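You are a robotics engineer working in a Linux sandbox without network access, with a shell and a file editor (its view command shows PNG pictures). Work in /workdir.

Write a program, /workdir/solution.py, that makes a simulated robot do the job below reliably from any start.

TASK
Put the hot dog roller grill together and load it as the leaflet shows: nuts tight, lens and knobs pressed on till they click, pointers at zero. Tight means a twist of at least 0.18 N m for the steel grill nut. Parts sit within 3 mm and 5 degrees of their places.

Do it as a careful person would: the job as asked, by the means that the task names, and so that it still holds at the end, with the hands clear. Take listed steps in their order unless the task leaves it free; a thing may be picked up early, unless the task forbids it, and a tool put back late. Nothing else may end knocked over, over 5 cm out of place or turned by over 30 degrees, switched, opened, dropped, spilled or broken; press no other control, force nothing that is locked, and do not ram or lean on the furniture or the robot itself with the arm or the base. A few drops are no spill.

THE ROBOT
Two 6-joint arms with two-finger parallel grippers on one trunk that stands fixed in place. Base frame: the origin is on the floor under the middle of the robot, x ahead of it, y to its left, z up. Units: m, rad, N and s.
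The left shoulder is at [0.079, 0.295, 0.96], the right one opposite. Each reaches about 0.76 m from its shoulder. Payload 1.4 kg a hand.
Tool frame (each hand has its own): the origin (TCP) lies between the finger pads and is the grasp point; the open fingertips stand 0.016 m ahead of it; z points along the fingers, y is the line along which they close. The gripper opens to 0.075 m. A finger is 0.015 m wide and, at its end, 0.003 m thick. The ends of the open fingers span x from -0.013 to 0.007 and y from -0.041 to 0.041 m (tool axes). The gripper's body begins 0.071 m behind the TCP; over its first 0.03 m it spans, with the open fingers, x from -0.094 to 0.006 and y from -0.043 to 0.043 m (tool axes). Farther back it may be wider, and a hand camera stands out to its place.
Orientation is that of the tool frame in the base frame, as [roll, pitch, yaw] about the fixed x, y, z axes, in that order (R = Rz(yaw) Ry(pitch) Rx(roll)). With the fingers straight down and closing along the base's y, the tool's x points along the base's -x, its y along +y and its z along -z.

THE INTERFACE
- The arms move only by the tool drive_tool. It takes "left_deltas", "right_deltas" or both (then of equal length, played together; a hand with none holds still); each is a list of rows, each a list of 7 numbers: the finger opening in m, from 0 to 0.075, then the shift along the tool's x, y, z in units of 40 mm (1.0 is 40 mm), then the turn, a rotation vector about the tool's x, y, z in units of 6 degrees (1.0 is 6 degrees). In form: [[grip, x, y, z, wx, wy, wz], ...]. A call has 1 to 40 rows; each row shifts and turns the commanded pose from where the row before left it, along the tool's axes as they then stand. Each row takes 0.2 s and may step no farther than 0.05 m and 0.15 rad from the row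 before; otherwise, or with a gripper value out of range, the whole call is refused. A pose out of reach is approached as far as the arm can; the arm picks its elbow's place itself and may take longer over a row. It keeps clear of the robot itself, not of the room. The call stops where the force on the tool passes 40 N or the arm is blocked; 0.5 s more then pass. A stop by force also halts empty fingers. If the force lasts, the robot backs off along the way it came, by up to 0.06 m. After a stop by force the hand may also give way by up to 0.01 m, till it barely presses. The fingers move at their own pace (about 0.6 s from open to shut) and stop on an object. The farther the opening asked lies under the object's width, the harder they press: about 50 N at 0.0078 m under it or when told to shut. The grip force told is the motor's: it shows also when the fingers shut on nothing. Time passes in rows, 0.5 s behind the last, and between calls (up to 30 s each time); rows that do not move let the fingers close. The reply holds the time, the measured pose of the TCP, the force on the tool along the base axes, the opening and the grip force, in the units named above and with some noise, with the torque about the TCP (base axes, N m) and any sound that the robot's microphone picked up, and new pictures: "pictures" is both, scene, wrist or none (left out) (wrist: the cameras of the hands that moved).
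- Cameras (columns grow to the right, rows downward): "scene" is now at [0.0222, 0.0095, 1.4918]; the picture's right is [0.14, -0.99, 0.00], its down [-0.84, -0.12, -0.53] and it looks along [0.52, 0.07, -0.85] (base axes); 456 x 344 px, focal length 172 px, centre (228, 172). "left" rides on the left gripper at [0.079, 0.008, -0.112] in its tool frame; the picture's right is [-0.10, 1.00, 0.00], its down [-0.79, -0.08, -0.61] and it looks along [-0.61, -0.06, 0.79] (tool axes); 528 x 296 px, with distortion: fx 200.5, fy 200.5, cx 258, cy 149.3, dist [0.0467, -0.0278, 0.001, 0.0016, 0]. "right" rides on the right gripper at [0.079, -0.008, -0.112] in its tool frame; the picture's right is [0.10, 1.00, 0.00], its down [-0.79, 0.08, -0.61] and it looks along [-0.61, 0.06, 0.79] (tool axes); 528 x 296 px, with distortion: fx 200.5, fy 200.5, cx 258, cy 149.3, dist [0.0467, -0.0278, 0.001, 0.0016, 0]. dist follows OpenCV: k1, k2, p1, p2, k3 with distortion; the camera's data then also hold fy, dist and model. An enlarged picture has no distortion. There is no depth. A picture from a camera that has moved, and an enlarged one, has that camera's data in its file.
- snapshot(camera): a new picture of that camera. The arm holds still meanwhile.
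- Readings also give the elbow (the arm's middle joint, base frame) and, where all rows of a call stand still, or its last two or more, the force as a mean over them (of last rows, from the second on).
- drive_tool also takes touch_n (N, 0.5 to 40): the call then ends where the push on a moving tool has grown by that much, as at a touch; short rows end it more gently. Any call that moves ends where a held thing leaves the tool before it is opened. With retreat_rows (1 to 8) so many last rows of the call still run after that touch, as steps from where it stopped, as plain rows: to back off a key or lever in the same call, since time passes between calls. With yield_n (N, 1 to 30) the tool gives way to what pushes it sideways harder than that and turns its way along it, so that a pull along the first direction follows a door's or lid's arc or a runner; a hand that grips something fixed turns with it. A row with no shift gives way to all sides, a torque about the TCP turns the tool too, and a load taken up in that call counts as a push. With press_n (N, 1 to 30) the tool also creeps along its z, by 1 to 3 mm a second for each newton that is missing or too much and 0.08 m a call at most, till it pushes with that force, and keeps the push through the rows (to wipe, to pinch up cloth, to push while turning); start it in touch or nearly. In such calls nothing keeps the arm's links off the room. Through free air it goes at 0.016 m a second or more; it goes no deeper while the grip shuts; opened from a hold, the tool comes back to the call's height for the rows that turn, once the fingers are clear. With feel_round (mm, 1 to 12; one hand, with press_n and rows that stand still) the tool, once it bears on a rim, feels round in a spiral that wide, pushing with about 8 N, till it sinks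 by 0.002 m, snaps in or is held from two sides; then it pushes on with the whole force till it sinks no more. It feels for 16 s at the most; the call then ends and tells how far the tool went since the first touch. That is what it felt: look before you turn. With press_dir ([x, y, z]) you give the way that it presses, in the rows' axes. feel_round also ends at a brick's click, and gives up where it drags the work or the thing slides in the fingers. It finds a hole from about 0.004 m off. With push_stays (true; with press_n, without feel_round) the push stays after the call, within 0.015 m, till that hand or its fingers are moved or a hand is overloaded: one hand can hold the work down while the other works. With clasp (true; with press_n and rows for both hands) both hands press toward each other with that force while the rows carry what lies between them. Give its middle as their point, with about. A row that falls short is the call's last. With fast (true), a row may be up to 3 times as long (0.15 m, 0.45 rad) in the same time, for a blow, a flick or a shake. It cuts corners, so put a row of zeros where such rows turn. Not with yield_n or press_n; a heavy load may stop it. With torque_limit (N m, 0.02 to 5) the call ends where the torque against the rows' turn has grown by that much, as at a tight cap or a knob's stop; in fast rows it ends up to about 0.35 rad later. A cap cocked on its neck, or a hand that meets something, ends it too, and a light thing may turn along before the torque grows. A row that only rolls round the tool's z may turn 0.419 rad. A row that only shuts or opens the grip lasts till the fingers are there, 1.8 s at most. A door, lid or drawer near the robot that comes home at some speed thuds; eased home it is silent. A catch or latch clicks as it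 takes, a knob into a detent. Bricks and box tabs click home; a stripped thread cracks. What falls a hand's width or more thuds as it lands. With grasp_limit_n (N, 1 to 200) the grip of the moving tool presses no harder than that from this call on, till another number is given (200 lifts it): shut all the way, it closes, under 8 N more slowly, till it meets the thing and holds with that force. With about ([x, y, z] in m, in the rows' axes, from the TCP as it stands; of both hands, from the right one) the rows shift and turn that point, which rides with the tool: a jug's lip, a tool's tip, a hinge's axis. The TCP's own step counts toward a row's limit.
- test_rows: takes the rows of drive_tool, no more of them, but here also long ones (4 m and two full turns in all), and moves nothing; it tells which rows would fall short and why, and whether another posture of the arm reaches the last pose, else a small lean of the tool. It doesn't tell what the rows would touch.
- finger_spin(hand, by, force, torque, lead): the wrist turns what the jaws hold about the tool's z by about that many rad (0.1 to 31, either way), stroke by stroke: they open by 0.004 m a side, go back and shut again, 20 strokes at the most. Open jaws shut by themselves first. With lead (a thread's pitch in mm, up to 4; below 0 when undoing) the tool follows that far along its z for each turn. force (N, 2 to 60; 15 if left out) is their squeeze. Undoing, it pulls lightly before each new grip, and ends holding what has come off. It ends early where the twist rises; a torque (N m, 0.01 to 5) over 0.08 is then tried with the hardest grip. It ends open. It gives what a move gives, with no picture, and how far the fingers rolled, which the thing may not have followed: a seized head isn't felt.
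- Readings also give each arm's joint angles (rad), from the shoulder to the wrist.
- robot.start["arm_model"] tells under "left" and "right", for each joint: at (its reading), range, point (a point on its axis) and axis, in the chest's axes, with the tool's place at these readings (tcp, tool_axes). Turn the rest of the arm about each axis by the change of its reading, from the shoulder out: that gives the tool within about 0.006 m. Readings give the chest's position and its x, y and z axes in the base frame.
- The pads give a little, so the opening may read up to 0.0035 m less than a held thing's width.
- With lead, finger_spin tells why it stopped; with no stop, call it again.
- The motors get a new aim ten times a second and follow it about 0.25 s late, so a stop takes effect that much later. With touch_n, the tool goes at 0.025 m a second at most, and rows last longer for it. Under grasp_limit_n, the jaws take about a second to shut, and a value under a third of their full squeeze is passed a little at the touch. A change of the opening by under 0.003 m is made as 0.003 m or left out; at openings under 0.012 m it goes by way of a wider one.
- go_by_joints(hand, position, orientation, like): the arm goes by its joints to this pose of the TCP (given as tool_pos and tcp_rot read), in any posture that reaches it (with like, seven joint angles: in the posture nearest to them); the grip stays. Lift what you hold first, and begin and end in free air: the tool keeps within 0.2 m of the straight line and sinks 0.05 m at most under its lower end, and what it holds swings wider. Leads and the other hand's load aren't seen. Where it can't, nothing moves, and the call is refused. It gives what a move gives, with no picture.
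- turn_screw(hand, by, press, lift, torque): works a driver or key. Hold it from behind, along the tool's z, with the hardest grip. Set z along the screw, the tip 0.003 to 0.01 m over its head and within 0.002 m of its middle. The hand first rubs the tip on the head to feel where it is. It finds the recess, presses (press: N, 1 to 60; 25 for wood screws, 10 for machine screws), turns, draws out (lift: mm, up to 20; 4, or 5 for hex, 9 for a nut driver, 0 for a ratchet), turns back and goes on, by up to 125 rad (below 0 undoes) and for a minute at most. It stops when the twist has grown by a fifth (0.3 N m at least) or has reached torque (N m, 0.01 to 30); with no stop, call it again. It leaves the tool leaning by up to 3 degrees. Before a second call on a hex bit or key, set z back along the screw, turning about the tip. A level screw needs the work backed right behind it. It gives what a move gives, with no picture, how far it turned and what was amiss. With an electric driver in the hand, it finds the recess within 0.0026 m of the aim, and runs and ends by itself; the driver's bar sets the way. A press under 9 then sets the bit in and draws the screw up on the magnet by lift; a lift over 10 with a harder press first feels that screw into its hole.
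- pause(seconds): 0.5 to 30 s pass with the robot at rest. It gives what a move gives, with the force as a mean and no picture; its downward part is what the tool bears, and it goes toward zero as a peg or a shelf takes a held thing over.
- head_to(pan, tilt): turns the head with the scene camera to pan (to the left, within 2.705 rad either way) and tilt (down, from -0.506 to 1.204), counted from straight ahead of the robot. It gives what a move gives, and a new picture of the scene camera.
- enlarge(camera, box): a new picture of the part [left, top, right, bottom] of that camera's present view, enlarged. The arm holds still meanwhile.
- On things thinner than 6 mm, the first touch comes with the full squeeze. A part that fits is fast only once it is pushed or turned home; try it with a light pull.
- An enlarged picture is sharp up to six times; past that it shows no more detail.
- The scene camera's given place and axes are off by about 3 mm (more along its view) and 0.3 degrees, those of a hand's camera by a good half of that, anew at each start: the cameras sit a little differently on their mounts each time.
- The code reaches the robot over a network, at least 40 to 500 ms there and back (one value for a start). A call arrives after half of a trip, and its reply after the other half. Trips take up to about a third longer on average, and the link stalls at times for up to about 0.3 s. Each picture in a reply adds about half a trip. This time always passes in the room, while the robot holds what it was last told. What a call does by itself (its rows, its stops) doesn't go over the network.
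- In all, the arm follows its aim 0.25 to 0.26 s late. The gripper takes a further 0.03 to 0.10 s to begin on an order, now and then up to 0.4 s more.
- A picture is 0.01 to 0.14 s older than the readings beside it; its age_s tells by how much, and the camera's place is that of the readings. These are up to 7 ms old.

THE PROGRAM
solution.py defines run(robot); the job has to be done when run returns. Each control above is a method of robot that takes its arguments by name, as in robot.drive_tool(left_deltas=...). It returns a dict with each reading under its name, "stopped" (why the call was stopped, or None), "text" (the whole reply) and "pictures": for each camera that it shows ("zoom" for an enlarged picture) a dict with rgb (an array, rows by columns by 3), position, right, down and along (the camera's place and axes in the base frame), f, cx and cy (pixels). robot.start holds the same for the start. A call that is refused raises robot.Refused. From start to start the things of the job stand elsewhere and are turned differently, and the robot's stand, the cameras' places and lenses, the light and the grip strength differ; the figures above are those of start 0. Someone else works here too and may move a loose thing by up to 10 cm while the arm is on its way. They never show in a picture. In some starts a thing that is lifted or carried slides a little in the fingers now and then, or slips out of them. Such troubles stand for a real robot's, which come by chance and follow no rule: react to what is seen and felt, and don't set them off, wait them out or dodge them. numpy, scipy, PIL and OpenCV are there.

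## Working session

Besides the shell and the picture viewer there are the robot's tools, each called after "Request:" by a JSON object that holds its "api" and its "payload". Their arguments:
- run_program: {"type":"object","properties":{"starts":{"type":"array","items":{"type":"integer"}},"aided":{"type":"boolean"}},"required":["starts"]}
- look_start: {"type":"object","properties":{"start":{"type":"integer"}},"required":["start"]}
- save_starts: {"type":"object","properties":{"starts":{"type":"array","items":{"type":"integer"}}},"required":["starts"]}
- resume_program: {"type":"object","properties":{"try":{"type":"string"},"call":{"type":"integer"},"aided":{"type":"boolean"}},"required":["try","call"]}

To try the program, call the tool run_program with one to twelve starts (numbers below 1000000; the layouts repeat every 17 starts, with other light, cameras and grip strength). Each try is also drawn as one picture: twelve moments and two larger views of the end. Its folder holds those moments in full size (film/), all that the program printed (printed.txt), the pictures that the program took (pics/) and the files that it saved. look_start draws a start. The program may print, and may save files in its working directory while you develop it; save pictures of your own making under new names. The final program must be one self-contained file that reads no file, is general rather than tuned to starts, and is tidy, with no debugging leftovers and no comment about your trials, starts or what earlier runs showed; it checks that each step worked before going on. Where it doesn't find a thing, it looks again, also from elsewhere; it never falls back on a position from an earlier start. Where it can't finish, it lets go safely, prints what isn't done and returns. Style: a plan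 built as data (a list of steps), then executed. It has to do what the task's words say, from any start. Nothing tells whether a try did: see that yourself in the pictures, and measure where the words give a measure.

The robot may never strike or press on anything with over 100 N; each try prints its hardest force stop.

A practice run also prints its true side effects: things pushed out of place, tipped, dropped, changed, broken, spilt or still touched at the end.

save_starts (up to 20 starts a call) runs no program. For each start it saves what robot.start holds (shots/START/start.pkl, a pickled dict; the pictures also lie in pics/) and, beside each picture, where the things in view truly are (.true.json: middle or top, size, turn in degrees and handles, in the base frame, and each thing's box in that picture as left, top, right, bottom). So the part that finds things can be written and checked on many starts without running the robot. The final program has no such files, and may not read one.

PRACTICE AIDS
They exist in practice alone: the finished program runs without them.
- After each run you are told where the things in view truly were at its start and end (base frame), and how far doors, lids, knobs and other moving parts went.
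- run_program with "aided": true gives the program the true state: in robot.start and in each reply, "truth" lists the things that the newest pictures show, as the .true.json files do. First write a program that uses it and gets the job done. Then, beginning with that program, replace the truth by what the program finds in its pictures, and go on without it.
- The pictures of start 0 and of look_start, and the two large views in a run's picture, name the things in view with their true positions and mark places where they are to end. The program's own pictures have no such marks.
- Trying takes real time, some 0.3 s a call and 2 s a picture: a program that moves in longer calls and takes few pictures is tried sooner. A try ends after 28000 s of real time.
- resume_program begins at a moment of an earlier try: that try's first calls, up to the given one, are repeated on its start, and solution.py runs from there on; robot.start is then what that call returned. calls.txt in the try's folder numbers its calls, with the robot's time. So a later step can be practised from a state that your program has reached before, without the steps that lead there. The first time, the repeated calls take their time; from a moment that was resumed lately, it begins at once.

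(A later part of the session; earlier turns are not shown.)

View /workdir/v/a.png

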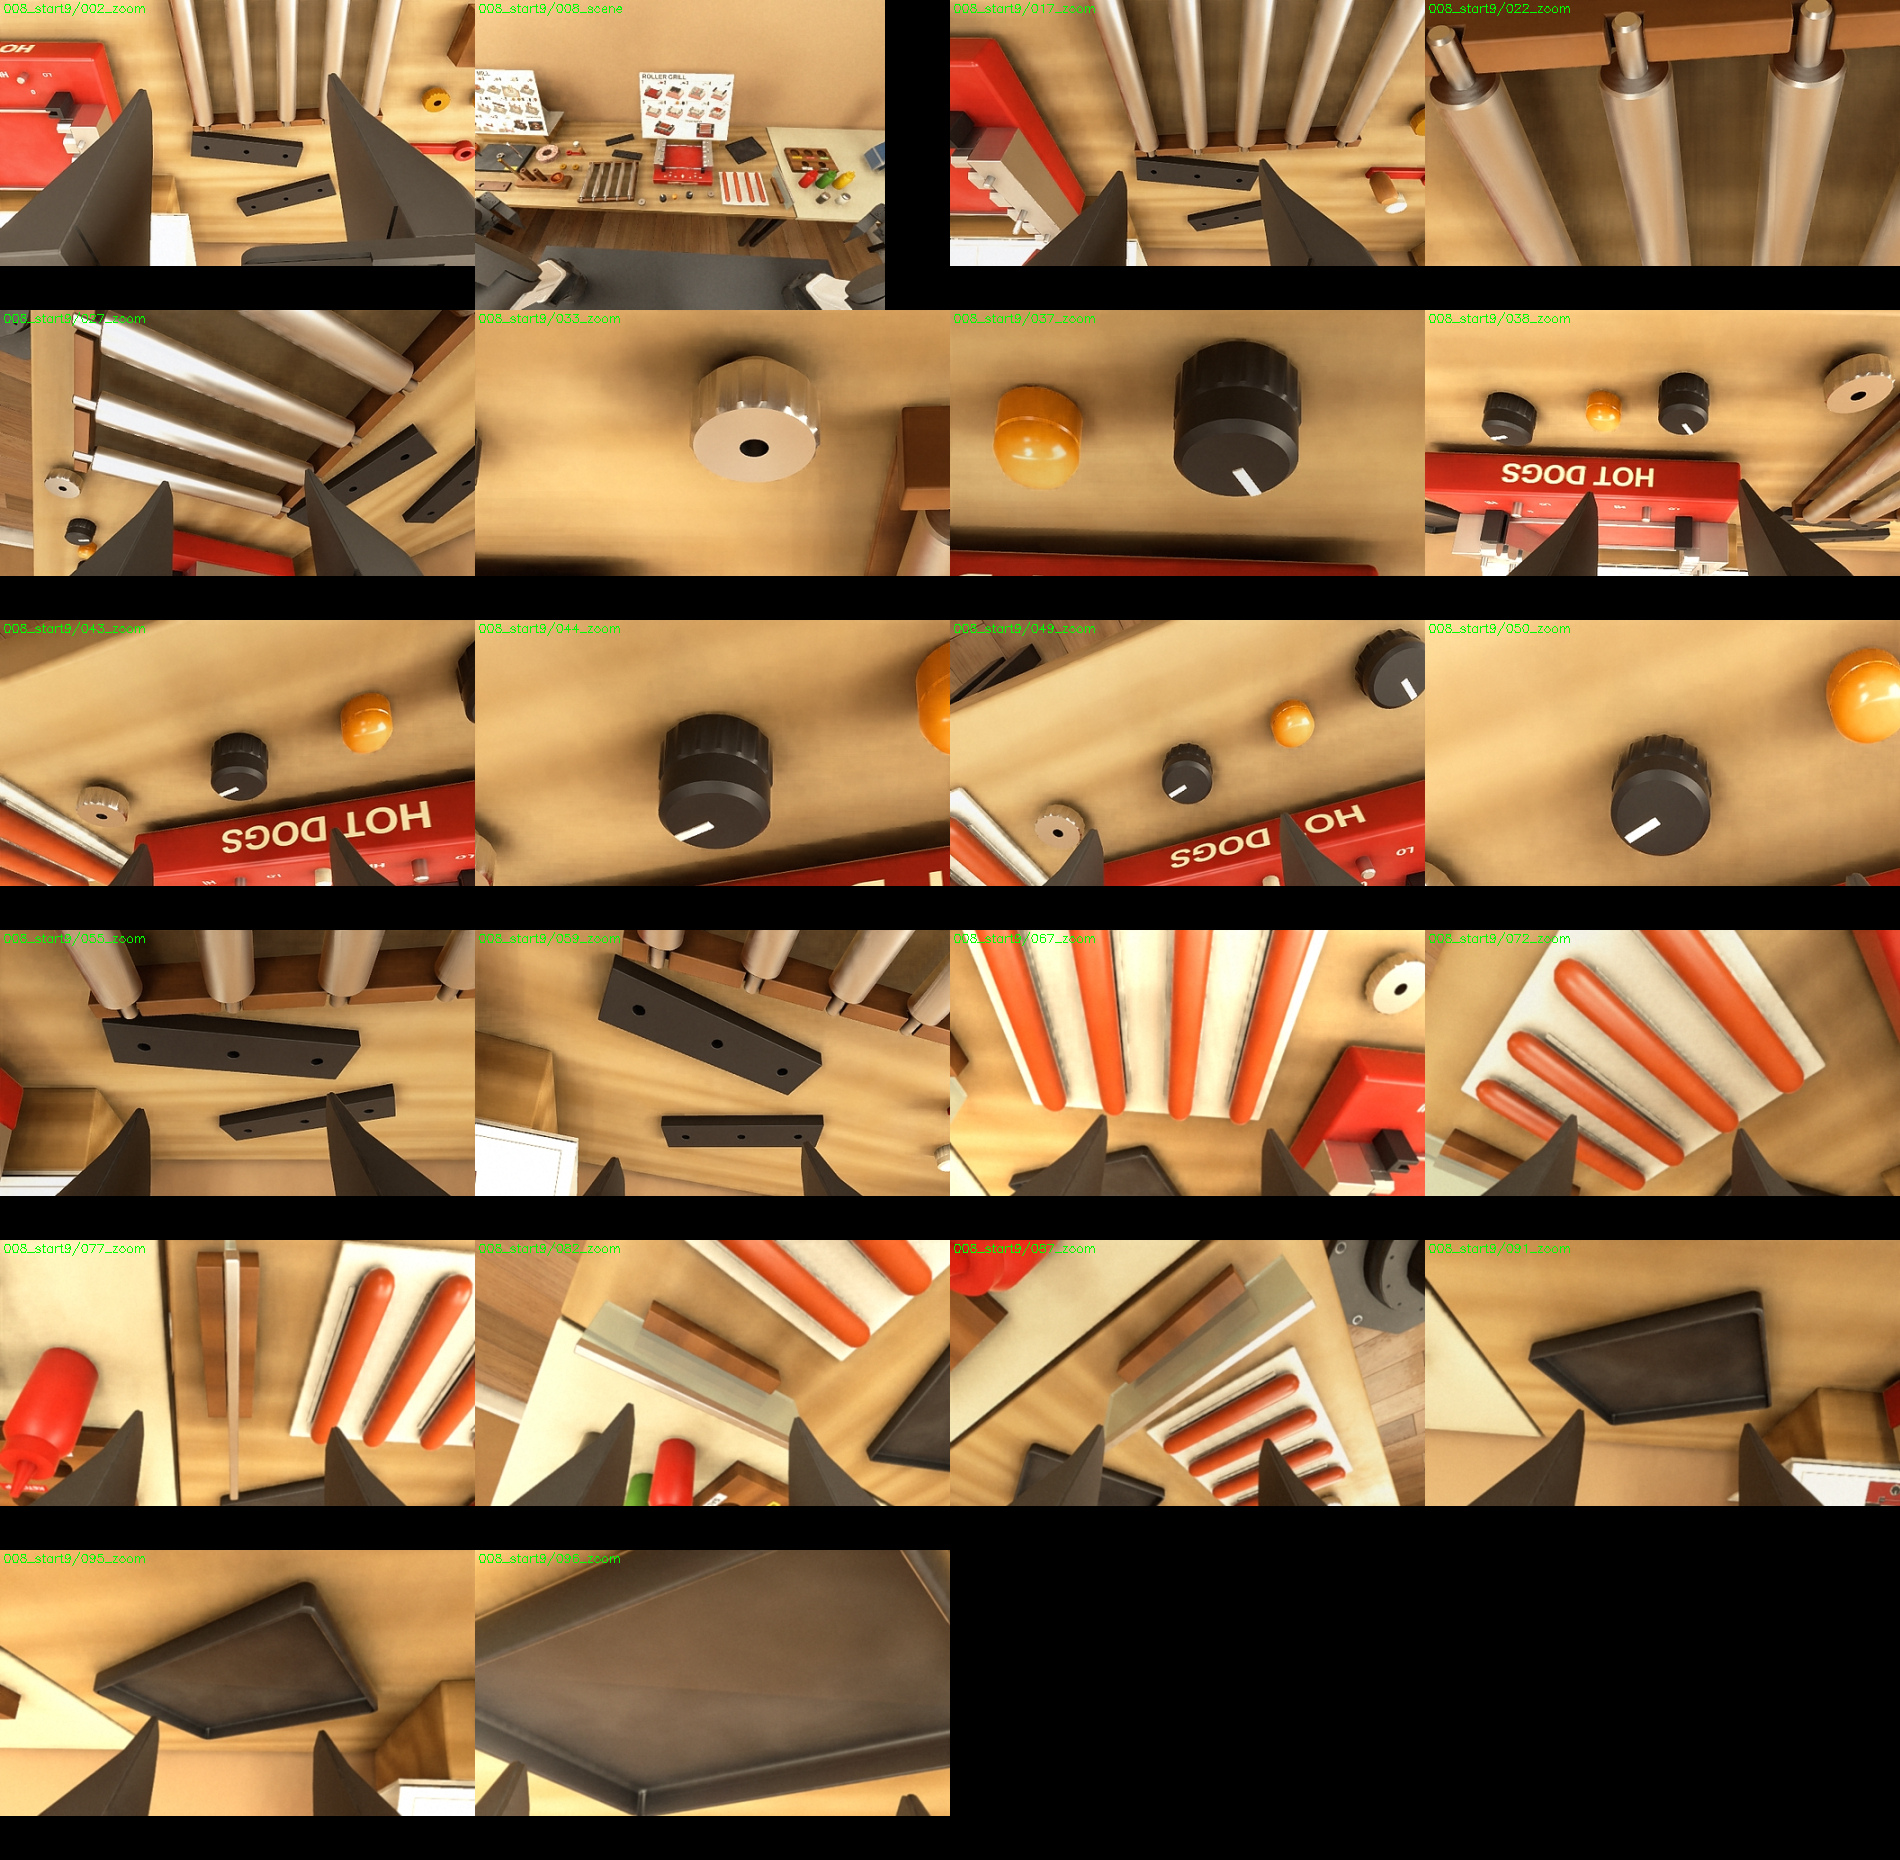

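```bash
cd /workdir && ls && ls src exp runs && wc -l src/*.py *.py && cat src/a_geom.py src/b_shape.py
```

```text
armerr.pkl
armerr.py
armfit.py
armfit2.py
armfit3.py
ba0.py
dev.py
exp
fitgrill.py
gp.pkl
lib.py
mklib.sh
models0.py
mont.py
pics
runs
shots
solution.py
src
start0
t1.py
v
exp:
common.py
e1.py
e2.py
e3.py
e4.py
e5.py

runs:
001_start0
003_start0
004_start0
005_start5
006_start10
007_start0
007_start14
007_start7
008_start16
008_start4
008_start9

src:
a_geom.py
b_shape.py
c_kit.py
d_vision.py
kin0.py
   96 src/a_geom.py
  108 src/b_shape.py
   57 src/c_kit.py
  179 src/d_vision.py
   43 src/kin0.py
   19 armerr.py
   35 armfit.py
   28 armfit2.py
   14 armfit3.py
   28 ba0.py
   72 dev.py
   14 fitgrill.py
  440 lib.py
   40 models0.py
   16 mont.py
  550 solution.py
   10 t1.py
 1749 total
import itertools

import cv2
import numpy as np
from scipy.optimize import least_squares
from scipy.spatial import ConvexHull
from scipy.spatial.transform import Rotation

MM = 0.001
DEG = np.pi / 180
EX, EY, EZ = np.eye(3)


# ---------------------------------------------------------------- poses

def rot_x(a):
    c, s = np.cos(a), np.sin(a)
    return np.array([[1, 0, 0], [0, c, -s], [0, s, c]])


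def rot_y(a):
    c, s = np.cos(a), np.sin(a)
    return np.array([[c, 0, s], [0, 1, 0], [-s, 0, c]])


def rot_z(a):
    c, s = np.cos(a), np.sin(a)
    return np.array([[c, -s, 0], [s, c, 0], [0, 0, 1]])


def rot_exp(v):
    return cv2.Rodrigues(np.asarray(v, float))[0]


def rot_log(R):
    return Rotation.from_matrix(R).as_rotvec()


def pose(R=None, p=(0, 0, 0)):
    T = np.eye(4)
    T[:3, 3] = p
    if R is not None:
        T[:3, :3] = R
    return T


def inv(T):
    return pose(T[:3, :3].T, -T[:3, :3].T @ T[:3, 3])


def apply(T, points):
    return np.asarray(points, float) @ T[:3, :3].T + T[:3, 3]


def nudged(T, d):
    """T shifted by d[:3] and turned by d[3:] about its own origin, along the outer axes."""
    return pose(rot_exp(d[3:]) @ T[:3, :3], T[:3, 3] + d[:3])


def offset(A, B):
    """The nudge that takes pose A to pose B."""
    return np.r_[B[:3, 3] - A[:3, 3], rot_log(B[:3, :3] @ A[:3, :3].T)]


def shifted(T, d):
    return pose(T[:3, :3], T[:3, 3] + d)


def unit(v):
    v = np.asarray(v, float)
    return v / np.maximum(np.linalg.norm(v, axis=-1, keepdims=True), 1e-12)


def across(axis):
    """Two unit vectors at right angles to an axis and to each other."""
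    u = unit(np.cross(axis, EX if abs(axis[0]) < 0.9 * np.linalg.norm(axis) else EY))
    return u, np.cross(unit(axis), u)


def heading(T):
    return np.arctan2(T[1, 0], T[0, 0])


def wrapped(angle, period=2 * np.pi):
    return (angle + period / 2) % period - period / 2


def spread(shift_mm, turn_deg, axes=None):
    """Covariance of a pose from its standard deviations, which hold along the given axes."""
    C = np.diag(np.r_[np.ones(3) * shift_mm * MM, np.ones(3) * turn_deg * DEG] ** 2)
    if axes is None:
        return C
    A = np.kron(np.eye(2), axes[:3, :3])
    return A @ C @ A.T


# ---------------------------------------------------------------- shapes

class Shape:
    """A rigid thing: convex solids, and the edges that pictures show of it. Built in mm."""

    PITCH = 0.7

    def __init__(self):
        self.solids, self.corners, self.rods, self.balls = [], [], [], []
        self.points, self.steps = np.zeros((0, 3)), np.zeros((0, 3))

    def solid(self, corners):
        corners = np.asarray(corners, float) * MM
        planes = ConvexHull(corners).equations
        self.solids.append(planes[np.unique(planes.round(5), axis=0, return_index=True)[1]])
        self.corners.append(corners)
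        return self

    def _edge(self, points, steps):
        self.points = np.r_[self.points, points * MM]
        self.steps = np.r_[self.steps, np.broadcast_to(steps, points.shape) * MM]
        return self

    def line(self, *path):
        for a, b in zip(np.array(path[:-1], float), np.array(path[1:], float)):
            n = int(np.linalg.norm(b - a) / self.PITCH + 1.37)
            self._edge(a + np.outer(np.arange(n) + 0.5, b - a) / n, (b - a) / n)
        return self

    def ring(self, centre, radius, axis=EZ):
        u, v = across(axis)
        n = int(2 * np.pi * radius / self.PITCH * 2 + 1.37)
        t = np.arange(n)[:, None] * 2 * np.pi / n
        return self._edge(centre + radius * (np.cos(t) * u + np.sin(t) * v),
                          (np.cos(t) * v - np.sin(t) * u) * 2 * np.pi * radius / n)

    def prism(self, outline, along, edges=True):
        a = np.asarray(outline, float)
        b = a + along
        if edges:
            self.line(*a, a[0]).line(*b, b[0])
            for p, q in zip(a, b):
                self.line(p, q)
        return self.solid(np.r_[a, b])

    def box(self, x, y, z, edges=True):
        outline = [(x[i], y[j], z[0]) for i, j in ((0, 0), (1, 0), (1, 1), (0, 1))]
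        return self.prism(outline, (0, 0, z[1] - z[0]), edges)

    def outline(self, a, b, radius):
        """The two outlines of a cylinder, which depend on the point of view."""
        self.rods.append((np.array(a, float) * MM, np.array(b, float) * MM, radius * MM))
        return self

    def drum(self, a, b, radius, end_radius=None):
        u, v = across(np.subtract(b, a))
        t = np.linspace(0, 2 * np.pi, 16 if radius > 6 else 8, endpoint=False)[:, None]
        circle = np.cos(t) * u + np.sin(t) * v
        return self.solid(np.r_[a + radius * circle, b + (end_radius or radius) * circle])

    def rod(self, a, b, radius):
        return self.outline(a, b, radius).drum(a, b, radius)

    def ball(self, centre, radius, side):
        """The outline of the half of a ball that lies toward side."""
        self.balls.append((np.array(centre, float) * MM, radius * MM, np.array(side, float)))
        return self

    def edges(self, eye):
        """Points on all edges and outlines as seen from eye, and the steps between them."""
        points, steps = [self.points], [self.steps]
        for a, b, radius in self.rods:
            axis = unit(b - a)
            out = eye - a - (eye - a) @ axis * axis
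            k = min(radius / np.linalg.norm(out), 1.0)
            n = int(np.linalg.norm(b - a) / MM / self.PITCH + 1.37)
            for sign in (1, -1):
                rim = radius * (k * unit(out) + sign * np.sqrt(1 - k * k) * np.cross(axis, unit(out)))
                points.append(a + rim + np.outer(np.arange(n) + 0.5, b - a) / n)
                steps.append(np.tile((b - a) / n, (n, 1)))
        for centre, radius, side in self.balls:
            k = min(radius / np.linalg.norm(eye - centre), 1.0)
            u, v = across(eye - centre)
            t = np.linspace(0, 2 * np.pi, 96, endpoint=False)[:, None]
            r = radius * np.sqrt(1 - k * k)
            rim = radius * k * unit(eye - centre) + r * (np.cos(t) * u + np.sin(t) * v)
            points.append(centre + rim)
            steps.append((np.cos(t) * v - np.sin(t) * u) * r * 2 * np.pi / 96 * (rim @ side > 0)[:, None])
        return np.concatenate(points), np.concatenate(steps)

    def hides(self, eye, points, margin):
        """Which points the solids, grown by margin, hide from the eye."""
        hidden = np.zeros(len(points), bool)
        rays = points - eye
        for planes in self.solids:
            room = margin - planes[:, :3] @ eye - planes[:, 3]
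            rate = rays @ planes[:, :3].T
            t = room / np.where(np.abs(rate) < 1e-12, 1e-12, rate)
            enter = np.where(rate < 0, t, 0).max(axis=1, initial=0)
            leave = np.where(rate >= 0, t, 1).min(axis=1, initial=1)
            hidden |= enter < leave
        return hidden

    def gap(self, points):
        """A lower bound for the distance of each point from the solids; below 0 inside."""
        return np.min([(points @ p[:, :3].T + p[:, 3]).max(axis=1) for p in self.solids], axis=0)
```

```bash
cd /workdir && cat src/c_kit.py src/d_vision.py src/kin0.py
```

```text
# ---------------------------------------------------------------- the kit (mm; x away from the user, y to the left)

BED_X, DECK_Z, WALL_Z, AXLE_Z = 26.5, 45, 85, 76
SLOT_XS = BED_X + 30 * np.arange(-2, 3)
STUD_Y, STUD_Z, PIN_X = 112, 111, 55
SHAFT_X, SHAFT_Y, SHAFT_Z, LAMP_Z = -87.5, 55, 57, 54
BRACKET_X, BRACKET_Z = -59.5, 75
SIGNS = (1, -1)


def grill_shape():
    s = Shape()
    r = 4
    x, y, heights = 107.5 - r, 132 - r, (6 + r, DECK_Z - r)
    s.solid([(i * (x + a * r), j * (y + b * r), z + k * c * r)
             for i in SIGNS for j in SIGNS for z, k in zip(heights, (-1, 1))
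             for a, b, c in ((1, 0, 0), (0, 1, 0), (0, 0, 1), (.7, .7, 0), (.7, 0, .7), (0, .7, .7))])
    for i, z in itertools.product(SIGNS, heights):
        s.outline((i * x, -y, z), (i * x, y, z), r).outline((-x, i * y, z), (x, i * y, z), r)
    for i, j in itertools.product(SIGNS, SIGNS):
        s.outline((i * x, j * y, heights[0]), (i * x, j * y, heights[1]), r)
    lamp = (SHAFT_X, 0, DECK_Z), (SHAFT_X, 0, LAMP_Z)
    s.rod(*lamp, 5).ring(lamp[0], 5).ring(lamp[1], 5)
    for j in SIGNS:
        a, b = BED_X + j * 67, BED_X + j * 71
        s.box((a, b), (-85, 85), (DECK_Z, 50), False)
        s.line((a, -85, 50), (b, -85, 50), (b, 85, 50), (a, 85, 50), (a, -85, 50))
        a, b = BED_X - 76, BED_X + 76
        s.box((a, b), (j * 104.1, j * 132), (DECK_Z, WALL_Z - 0.3))
        s.box((a, b), (j * 90, j * 104.1), (DECK_Z, 72), False)
        s.line((a, j * 90, 72), (a, j * 90, DECK_Z), (b, j * 90, DECK_Z), (b, j * 90, 72))
        for k in range(-3, 3):
            p, q = max(BED_X + 30 * k + 4.6, a), min(BED_X + 30 * k + 25.4, b)
            tooth = [(p, 72), (p, 80), (p + 3, WALL_Z), (q - 3, WALL_Z), (q, 80), (q, 72)]
            face = [(u, j * 90, w) for u, w in tooth]
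            s.prism(face, (0, j * 14, 0), False).line(*face, *[(q + 9.2, j * 90, 72)] * (k < 2))
            for u, w in tooth[2:4]:
                s.line((u, j * 90, w), (u, j * 104, w))
        for u, top in ((BED_X, STUD_Z), (BED_X - PIN_X, 95), (BED_X + PIN_X, 95)):
            s.rod((u, j * STUD_Y, WALL_Z), (u, j * STUD_Y, top - 1), 3).ring((u, j * STUD_Y, top), 2)
        foot, neck, top = ((SHAFT_X, j * SHAFT_Y, z) for z in (DECK_Z, SHAFT_Z - 1, SHAFT_Z))
        s.rod(foot, neck, 4).ring(neck, 4).ring(top, 3)
        s.box((BRACKET_X - 6.7, BRACKET_X + 6.7), (j * 80.2, j * 95.8), (DECK_Z, BRACKET_Z - 0.2))
        s.line(*[(BRACKET_X + u, j * v, BRACKET_Z - 0.2) for u, v in ((-2.7, 80), (-2.7, 91), (2.7, 91), (2.7, 80))])
    return s


def gripper_shape(opening):
    s = Shape()
    half = opening / MM / 2
    cuts = [(16, -6.5, 0, 3.2), (0, -20, 0, 5.5), (-15, -33, 0.5, 8.5), (-40, -58, 1.7, 16.5),
            (-56, -94, 2.5, 23), (-72, -94, 3, 25)]
    for j, piece in itertools.product(SIGNS, zip(cuts, cuts[1:])):
        s.solid([(x, j * (half + y), z) for z, back, inner, outer in piece for x in (back, 7) for y in (inner, outer)])
    return s.box((-94, 7), (-43, 43), (-88, -68), False).drum((-43.7, 0, -88), (-43.7, 0, -200), 30)


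# ---------------------------------------------------------------- fitting shapes to pictures

def camera_pose(picture):
    axes = np.array([picture["right"], picture["down"], picture["along"]], float).T
    return pose(Rotation.from_matrix(axes).as_matrix(), picture["position"])


class View:
    """One picture without distortion, and the pose of its camera in the frame of the work."""

    def __init__(self, picture, camera=None):
        self.camera = camera_pose(picture) if camera is None else camera
        self.f = picture["f"]
        self.centre = np.array([picture["cx"], picture["cy"]]) - 0.5
        self.rgb = np.ascontiguousarray(picture["rgb"][..., :3])
        if picture.get("dist") is not None:
            K = np.array([[self.f, 0, self.centre[0]], [0, self.f, self.centre[1]], [0, 0, 1]])
            size = self.rgb.shape[1::-1]
            maps = cv2.initUndistortRectifyMap(K, np.array(picture["dist"], float), None, K, size, cv2.CV_32FC1)
            self.rgb = cv2.remap(self.rgb, *maps, cv2.INTER_LINEAR, borderMode=cv2.BORDER_REPLICATE)
        self.size = np.array(self.rgb.shape[1::-1])
        mix = np.array([[0.33, 0.5, 0.17], [0.6, -0.6, 0], [0.35, 0.35, -0.7]], np.float32)
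        tone = 255 * (self.rgb.astype(np.float32) / 255) ** 0.8
        self.image = cv2.GaussianBlur(tone @ mix.T, (0, 0), 0.8)
        self.maps = {}

    def project(self, points):
        c = apply(inv(self.camera), points)
        return c[..., :2] / np.maximum(c[..., 2:], 1e-3) * self.f + self.centre

    def rays(self, pixels):
        d = (np.asarray(pixels, float) - self.centre) / self.f
        return np.concatenate([d, np.ones_like(d[..., :1])], axis=-1) @ self.camera[:3, :3].T

    def at_height(self, pixels, z):
        d = self.rays(pixels)
        return self.camera[:3, 3] + d * ((z - self.camera[2, 3]) / d[..., 2:])

    def holds(self, pixels, margin=3):
        return np.all((pixels >= margin) & (pixels <= self.size - 1 - margin), axis=-1)

    def sample(self, image, pixels):
        flat = pixels.reshape(len(pixels), -1, 2).astype(np.float32)
        out = cv2.remap(image, flat[..., 0], flat[..., 1], cv2.INTER_LINEAR, borderMode=cv2.BORDER_REPLICATE)
        return out.reshape(pixels.shape[:-1] + image.shape[2:])

    def edge_maps(self, reach):
        """For each of 12 directions, how clear an edge across it lies near each pixel (0 to 1)."""
        if None not in self.maps:
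            gx, gy = (cv2.Sobel(self.image, cv2.CV_32F, i, 1 - i) / 8 for i in (1, 0))
            xx, xy, yy = (cv2.GaussianBlur((a * b).sum(axis=2), (0, 0), 1.0)
                          for a, b in ((gx, gx), (gx, gy), (gy, gy)))
            strength = np.sqrt(np.hypot(xx - yy, 2 * xy))
            angle = 0.5 * np.arctan2(2 * xy, xx - yy)
            crest = strength / (cv2.dilate(strength, np.ones((5, 5), np.uint8)) + 0.3)
            clear = crest ** 2 * strength ** 2 / (strength ** 2 + 6.0)
            self.maps[None] = [clear * np.cos(angle - k * np.pi / 12) ** 16 for k in range(12)]
        if reach not in self.maps:
            disc = cv2.getStructuringElement(cv2.MORPH_ELLIPSE, (2 * reach + 1,) * 2)
            self.maps[reach] = np.array([cv2.GaussianBlur(cv2.dilate(m, disc), (0, 0), 0.5 + 0.6 * reach)
                                         for m in self.maps[None]])
        return self.maps[reach]

    def normals(self, points, steps):
        pixels = self.project(points)
        along = self.project(points + steps) - pixels
        return pixels, unit(along[..., ::-1] * (1, -1)), np.linalg.norm(along, axis=-1)

    def visible(self, shape, T, screens=(), spacing=5.0):
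        """Evenly spaced edge points of the shape at T that this picture shows, in the shape's frame."""
        eye = apply(inv(T), self.camera[:3, 3])
        points, steps = shape.edges(eye)
        pixels, _, length = self.normals(apply(T, points), steps @ T[:3, :3].T)
        ahead = apply(inv(self.camera) @ T, points)[:, 2] > 0.02
        run = np.cumsum(length * (self.holds(pixels) & ahead)) // spacing
        keep = np.flatnonzero(np.diff(run, prepend=0) > 0)
        keep = keep[~shape.hides(eye, points[keep], -0.15 * MM)]
        for other, at, margin in screens:
            keep = keep[~other.hides(apply(inv(at), self.camera[:3, 3]), apply(inv(at) @ T, points[keep]), margin)]
        return points[keep], steps[keep], keep

    def nearest_edges(self, pixels, normals, reach):
        """Along each normal: how far off the likeliest edge lies, and how clear it is (0 to 1)."""
        n = int(np.ceil(reach)) + 2
        s = np.arange(-n, n + 1.0)
        tangents = normals[:, ::-1] * (1, -1)
        grid = (pixels[:, None, None] + s[:, None, None] * normals[:, None, None]
                + np.array([-1.5, 0, 1.5])[:, None] * tangents[:, None, None])
        patch = self.sample(self.image, grid)
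        profile = patch.mean(axis=2)
        slope = np.linalg.norm(profile[:, 2:] - profile[:, :-2], axis=2) / 2
        askew = np.linalg.norm(patch[:, 2:-2, 2] - patch[:, 2:-2, 0], axis=2) / 3
        before, here, after = slope[:, :-2], slope[:, 1:-1], slope[:, 2:]
        clear = here ** 2 / (here ** 2 + 6.0) * (here >= before) * (here > after) * (askew < 0.6 * here)
        place = s[2:-2] + 0.5 * (after - before) / np.maximum(2 * here - before - after, 1e-6) * (clear > 0)
        best = np.argmax(clear * here ** 0.3 * np.exp(-2 * (place / reach) ** 2), axis=1)
        rows = np.arange(len(pixels))
        return place[rows, best], clear[rows, best] * self.holds(pixels)


class Fit:
    """A pose found in pictures, its covariance, and the share of its edges that the pictures bear out."""

    def __init__(self, T, covariance, share, count):
        self.T, self.covariance, self.share, self.count = T, covariance, share, count


def rate_poses(shape, poses, views, screens=(), reach=2, spacing=8.0, like=None):
    """How well the edges of the shape meet the pictures' edges at each of many like poses."""
    total, count = np.zeros(len(poses)), 0
    for view in views:
        points, steps, _ = view.visible(shape, poses[len(poses) // 2] if like is None else like, screens, spacing)
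        if not len(points):
            continue
        maps = view.edge_maps(reach)
        for i in range(0, len(poses), 2000):
            turns = poses[i:i + 2000, :3, :3].transpose(0, 2, 1)
            pixels, normals, _ = view.normals(points @ turns + poses[i:i + 2000, None, :3, 3], steps @ turns)
            k = np.rint(np.arctan2(normals[..., 1], normals[..., 0]) * 12 / np.pi).astype(int) % 12
            u, v = np.clip(np.rint(pixels), 0, view.size - 1).astype(int).transpose(2, 0, 1)
            total[i:i + 2000] += np.where(view.holds(pixels), maps[k, v, u], 0.2).sum(axis=1)
        count += len(points)
    return total / max(count, 1)


def refine(shape, T, views, prior, covariance, screens=(), reaches=(8, 6, 4, 3, 2.5, 2, 2), spacing=5.0):
    """Pull the shape's edges onto the pictures' edges, from T on, held near the prior pose."""
    weight_of_prior = np.linalg.inv(covariance)
    for i, reach in enumerate(reaches):
        if i % 3 == 0:
            seen = [view.visible(shape, T, screens, spacing)[:2] for view in views]
        rows, errors, clears = [np.zeros((0, 6))], [np.zeros(0)], [np.zeros(0)]
        for view, (points, steps) in zip(views, seen):
            if len(points):
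                world = apply(T, points)
                pixels, normals, _ = view.normals(world, steps @ T[:3, :3].T)
                error, clear = view.nearest_edges(pixels, normals, reach)
                rows.append(pixel_rates(view, world, pixels, normals, T[:3, 3]))
                errors.append(error)
                clears.append(clear)
        J, error, clear = np.concatenate(rows), np.concatenate(errors), np.concatenate(clears)
        away, d = offset(prior, T), np.zeros(6)
        for _ in range(4):
            left = error - J @ d
            w = clear / (1 + (left / (0.35 * reach)) ** 2) ** 2 / (0.6 * reach) ** 2
            information = J.T @ (J * w[:, None]) + weight_of_prior
            d = np.linalg.solve(information, J.T @ (w * error) - weight_of_prior @ away)
        T = nudged(T, d)
    share = np.mean(clear * np.exp(-(left / 1.2) ** 2)) if len(error) else 0.0
    return Fit(T, np.linalg.inv(information), share, len(error))


def pixel_rates(view, points, pixels, normals, centre):
    """How each pixel moves along its normal as the points are nudged about centre."""
    R = view.camera[:3, :3]
    depth = (points - view.camera[:3, 3]) @ R[:, 2]
    pull = np.c_[normals * view.f, -((pixels - view.centre) * normals).sum(axis=1)] / depth[:, None] @ R.T
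    return np.c_[pull, np.cross(points - centre, pull)]


def locate(shape, prior, covariance, views, screens=(), tries=3, samples=1500):
    """Search the poses that the covariance allows around the prior, and refine the best of them."""
    random = np.random.default_rng(0)
    values, vectors = np.linalg.eigh(covariance)
    root = vectors * np.sqrt(np.maximum(values, 0))
    kept = np.zeros((1, 6))
    for scale, reach in ((1.0, 6), (0.4, 3), (0.15, 2)):
        z = np.r_[kept, kept[random.integers(len(kept), size=samples)] + scale * random.normal(size=(samples, 6))]
        d = z @ root.T
        poses = np.tile(prior, (len(d), 1, 1))
        poses[:, :3, :3] = Rotation.from_rotvec(d[:, 3:]).as_matrix() @ prior[:3, :3]
        poses[:, :3, 3] += d[:, :3]
        score = rate_poses(shape, poses, views, screens, reach, 14.0, prior) - 0.003 * (z ** 2).sum(axis=1)
        best = np.argsort(-score)[:20]
        kept = z[best]
    fits = [refine(shape, T, views, prior, covariance, screens) for T in [prior, *poses[best[:tries]]]]
    return max(fits, key=lambda fit: fit.share)


import time, pickle
import numpy as np, cv2
from scipy.spatial.transform import Rotation as Rot
SIDE={'left':1.0,'right':-1.0}
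def Rx(a): c,s=np.cos(a),np.sin(a); return np.array([[1,0,0],[0,c,-s],[0,s,c]])
def Ry(a): c,s=np.cos(a),np.sin(a); return np.array([[c,0,s],[0,1,0],[-s,0,c]])
def Rz(a): c,s=np.cos(a),np.sin(a); return np.array([[c,-s,0],[s,c,0],[0,0,1]])
def pose(R=None,p=(0,0,0)):
    T=np.eye(4); T[:3,3]=p
    if R is not None: T[:3,:3]=R
    return T
def inv(T): return pose(T[:3,:3].T,-T[:3,:3].T@T[:3,3])
def rotvec(R): return Rot.from_matrix(R).as_rotvec()
def expR(v): return Rot.from_rotvec(v).as_matrix()
L1,L2,L3,L4,L5,OFF,BEND=0.02,0.264,0.2523,0.074,0.1664,0.0437,0.2404
QMIN=np.array([-2.583,-1.535,0.035,-1.535,0.035,-2.059]); QMAX=np.array([3.019,2.059,3.054,1.535,3.106,2.059])
def fk(hand,q,full=False):
    s=SIDE[hand]; R=Rz(-s*q[0]); p=np.array([0.06,0.3*s,0.96])+R@[L1,0,0]; P=[p]
    p=p+R@Ry(q[1])@[0,0,L2]; P.append(p)
    p=p+R@Ry(q[1]+q[2]-BEND)@[0,0,L3]; P.append(p)
    R=R@Ry(q[1]+q[2]+q[3]); p=p+R@[0,0,L4]; P.append(p)
    R=R@Rx(-s*(q[4]-np.pi/2))@Rz(-s*q[5])
    T=pose(R,p+R@[OFF,0,L5])
    return (T,P) if full else T
def ik(hand,T):
    s=SIDE[hand]; R=T[:3,:3]; w=T[:3,3]-R@[OFF,0,L5]-[0.06,0.3*s,0.96]
    phi=np.arctan2(w[1],w[0]); Rl=Rz(-phi)@R; z=Rl[:,2]
    a5=np.arctan2(z[0],z[2])%(2*np.pi); b=-np.arcsin(np.clip(z[1],-1,1))
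    Rr=(Ry(a5)@Rx(b)).T@Rl; c=np.arctan2(Rr[1,0],Rr[0,0])
    r=np.hypot(w[0],w[1])-L1-L4*np.sin(a5); h=w[2]-L4*np.cos(a5); d=np.hypot(r,h)
    if d>L2+L3: return None
    e=np.arccos((d*d-L2*L2-L3*L3)/(2*L2*L3)); a2=np.arctan2(r,h)-np.arctan2(L3*np.sin(e),L2+L3*np.cos(e))
    q=np.array([-s*phi,a2,e+BEND,a5-a2-e-BEND,np.pi/2-s*b,-s*c])
    return q if np.all(q>=QMIN) and np.all(q<=QMAX) else None
def read_pose(r,hand): return pose(Rot.from_euler('xyz',r[hand+'_tcp_rot']).as_matrix(),r[hand+'_tool_pos'])
def read_q(r,hand): return np.array(r[hand+'_joint angles'])[[0,1,3,4,5,6]]
DOWN=np.diag([-1.,1,-1])
def rows_between(A,B,grip,step=0.03,turn=0.12):
    n=int(max(1,np.ceil(np.linalg.norm(B[:3,3]-A[:3,3])/step),np.ceil(np.linalg.norm(rotvec(A[:3,:3].T@B[:3,:3]))/turn)))
    w=rotvec(A[:3,:3].T@B[:3,:3])/n; dp=(B[:3,3]-A[:3,3])/n; R=A[:3,:3]; rows=[]
    for i in range(n):
        rows.append([grip,*(R.T@dp/0.04),*(w/np.radians(6))]); R=R@expR(w)
    return [[float(x) for x in r] for r in rows]
```

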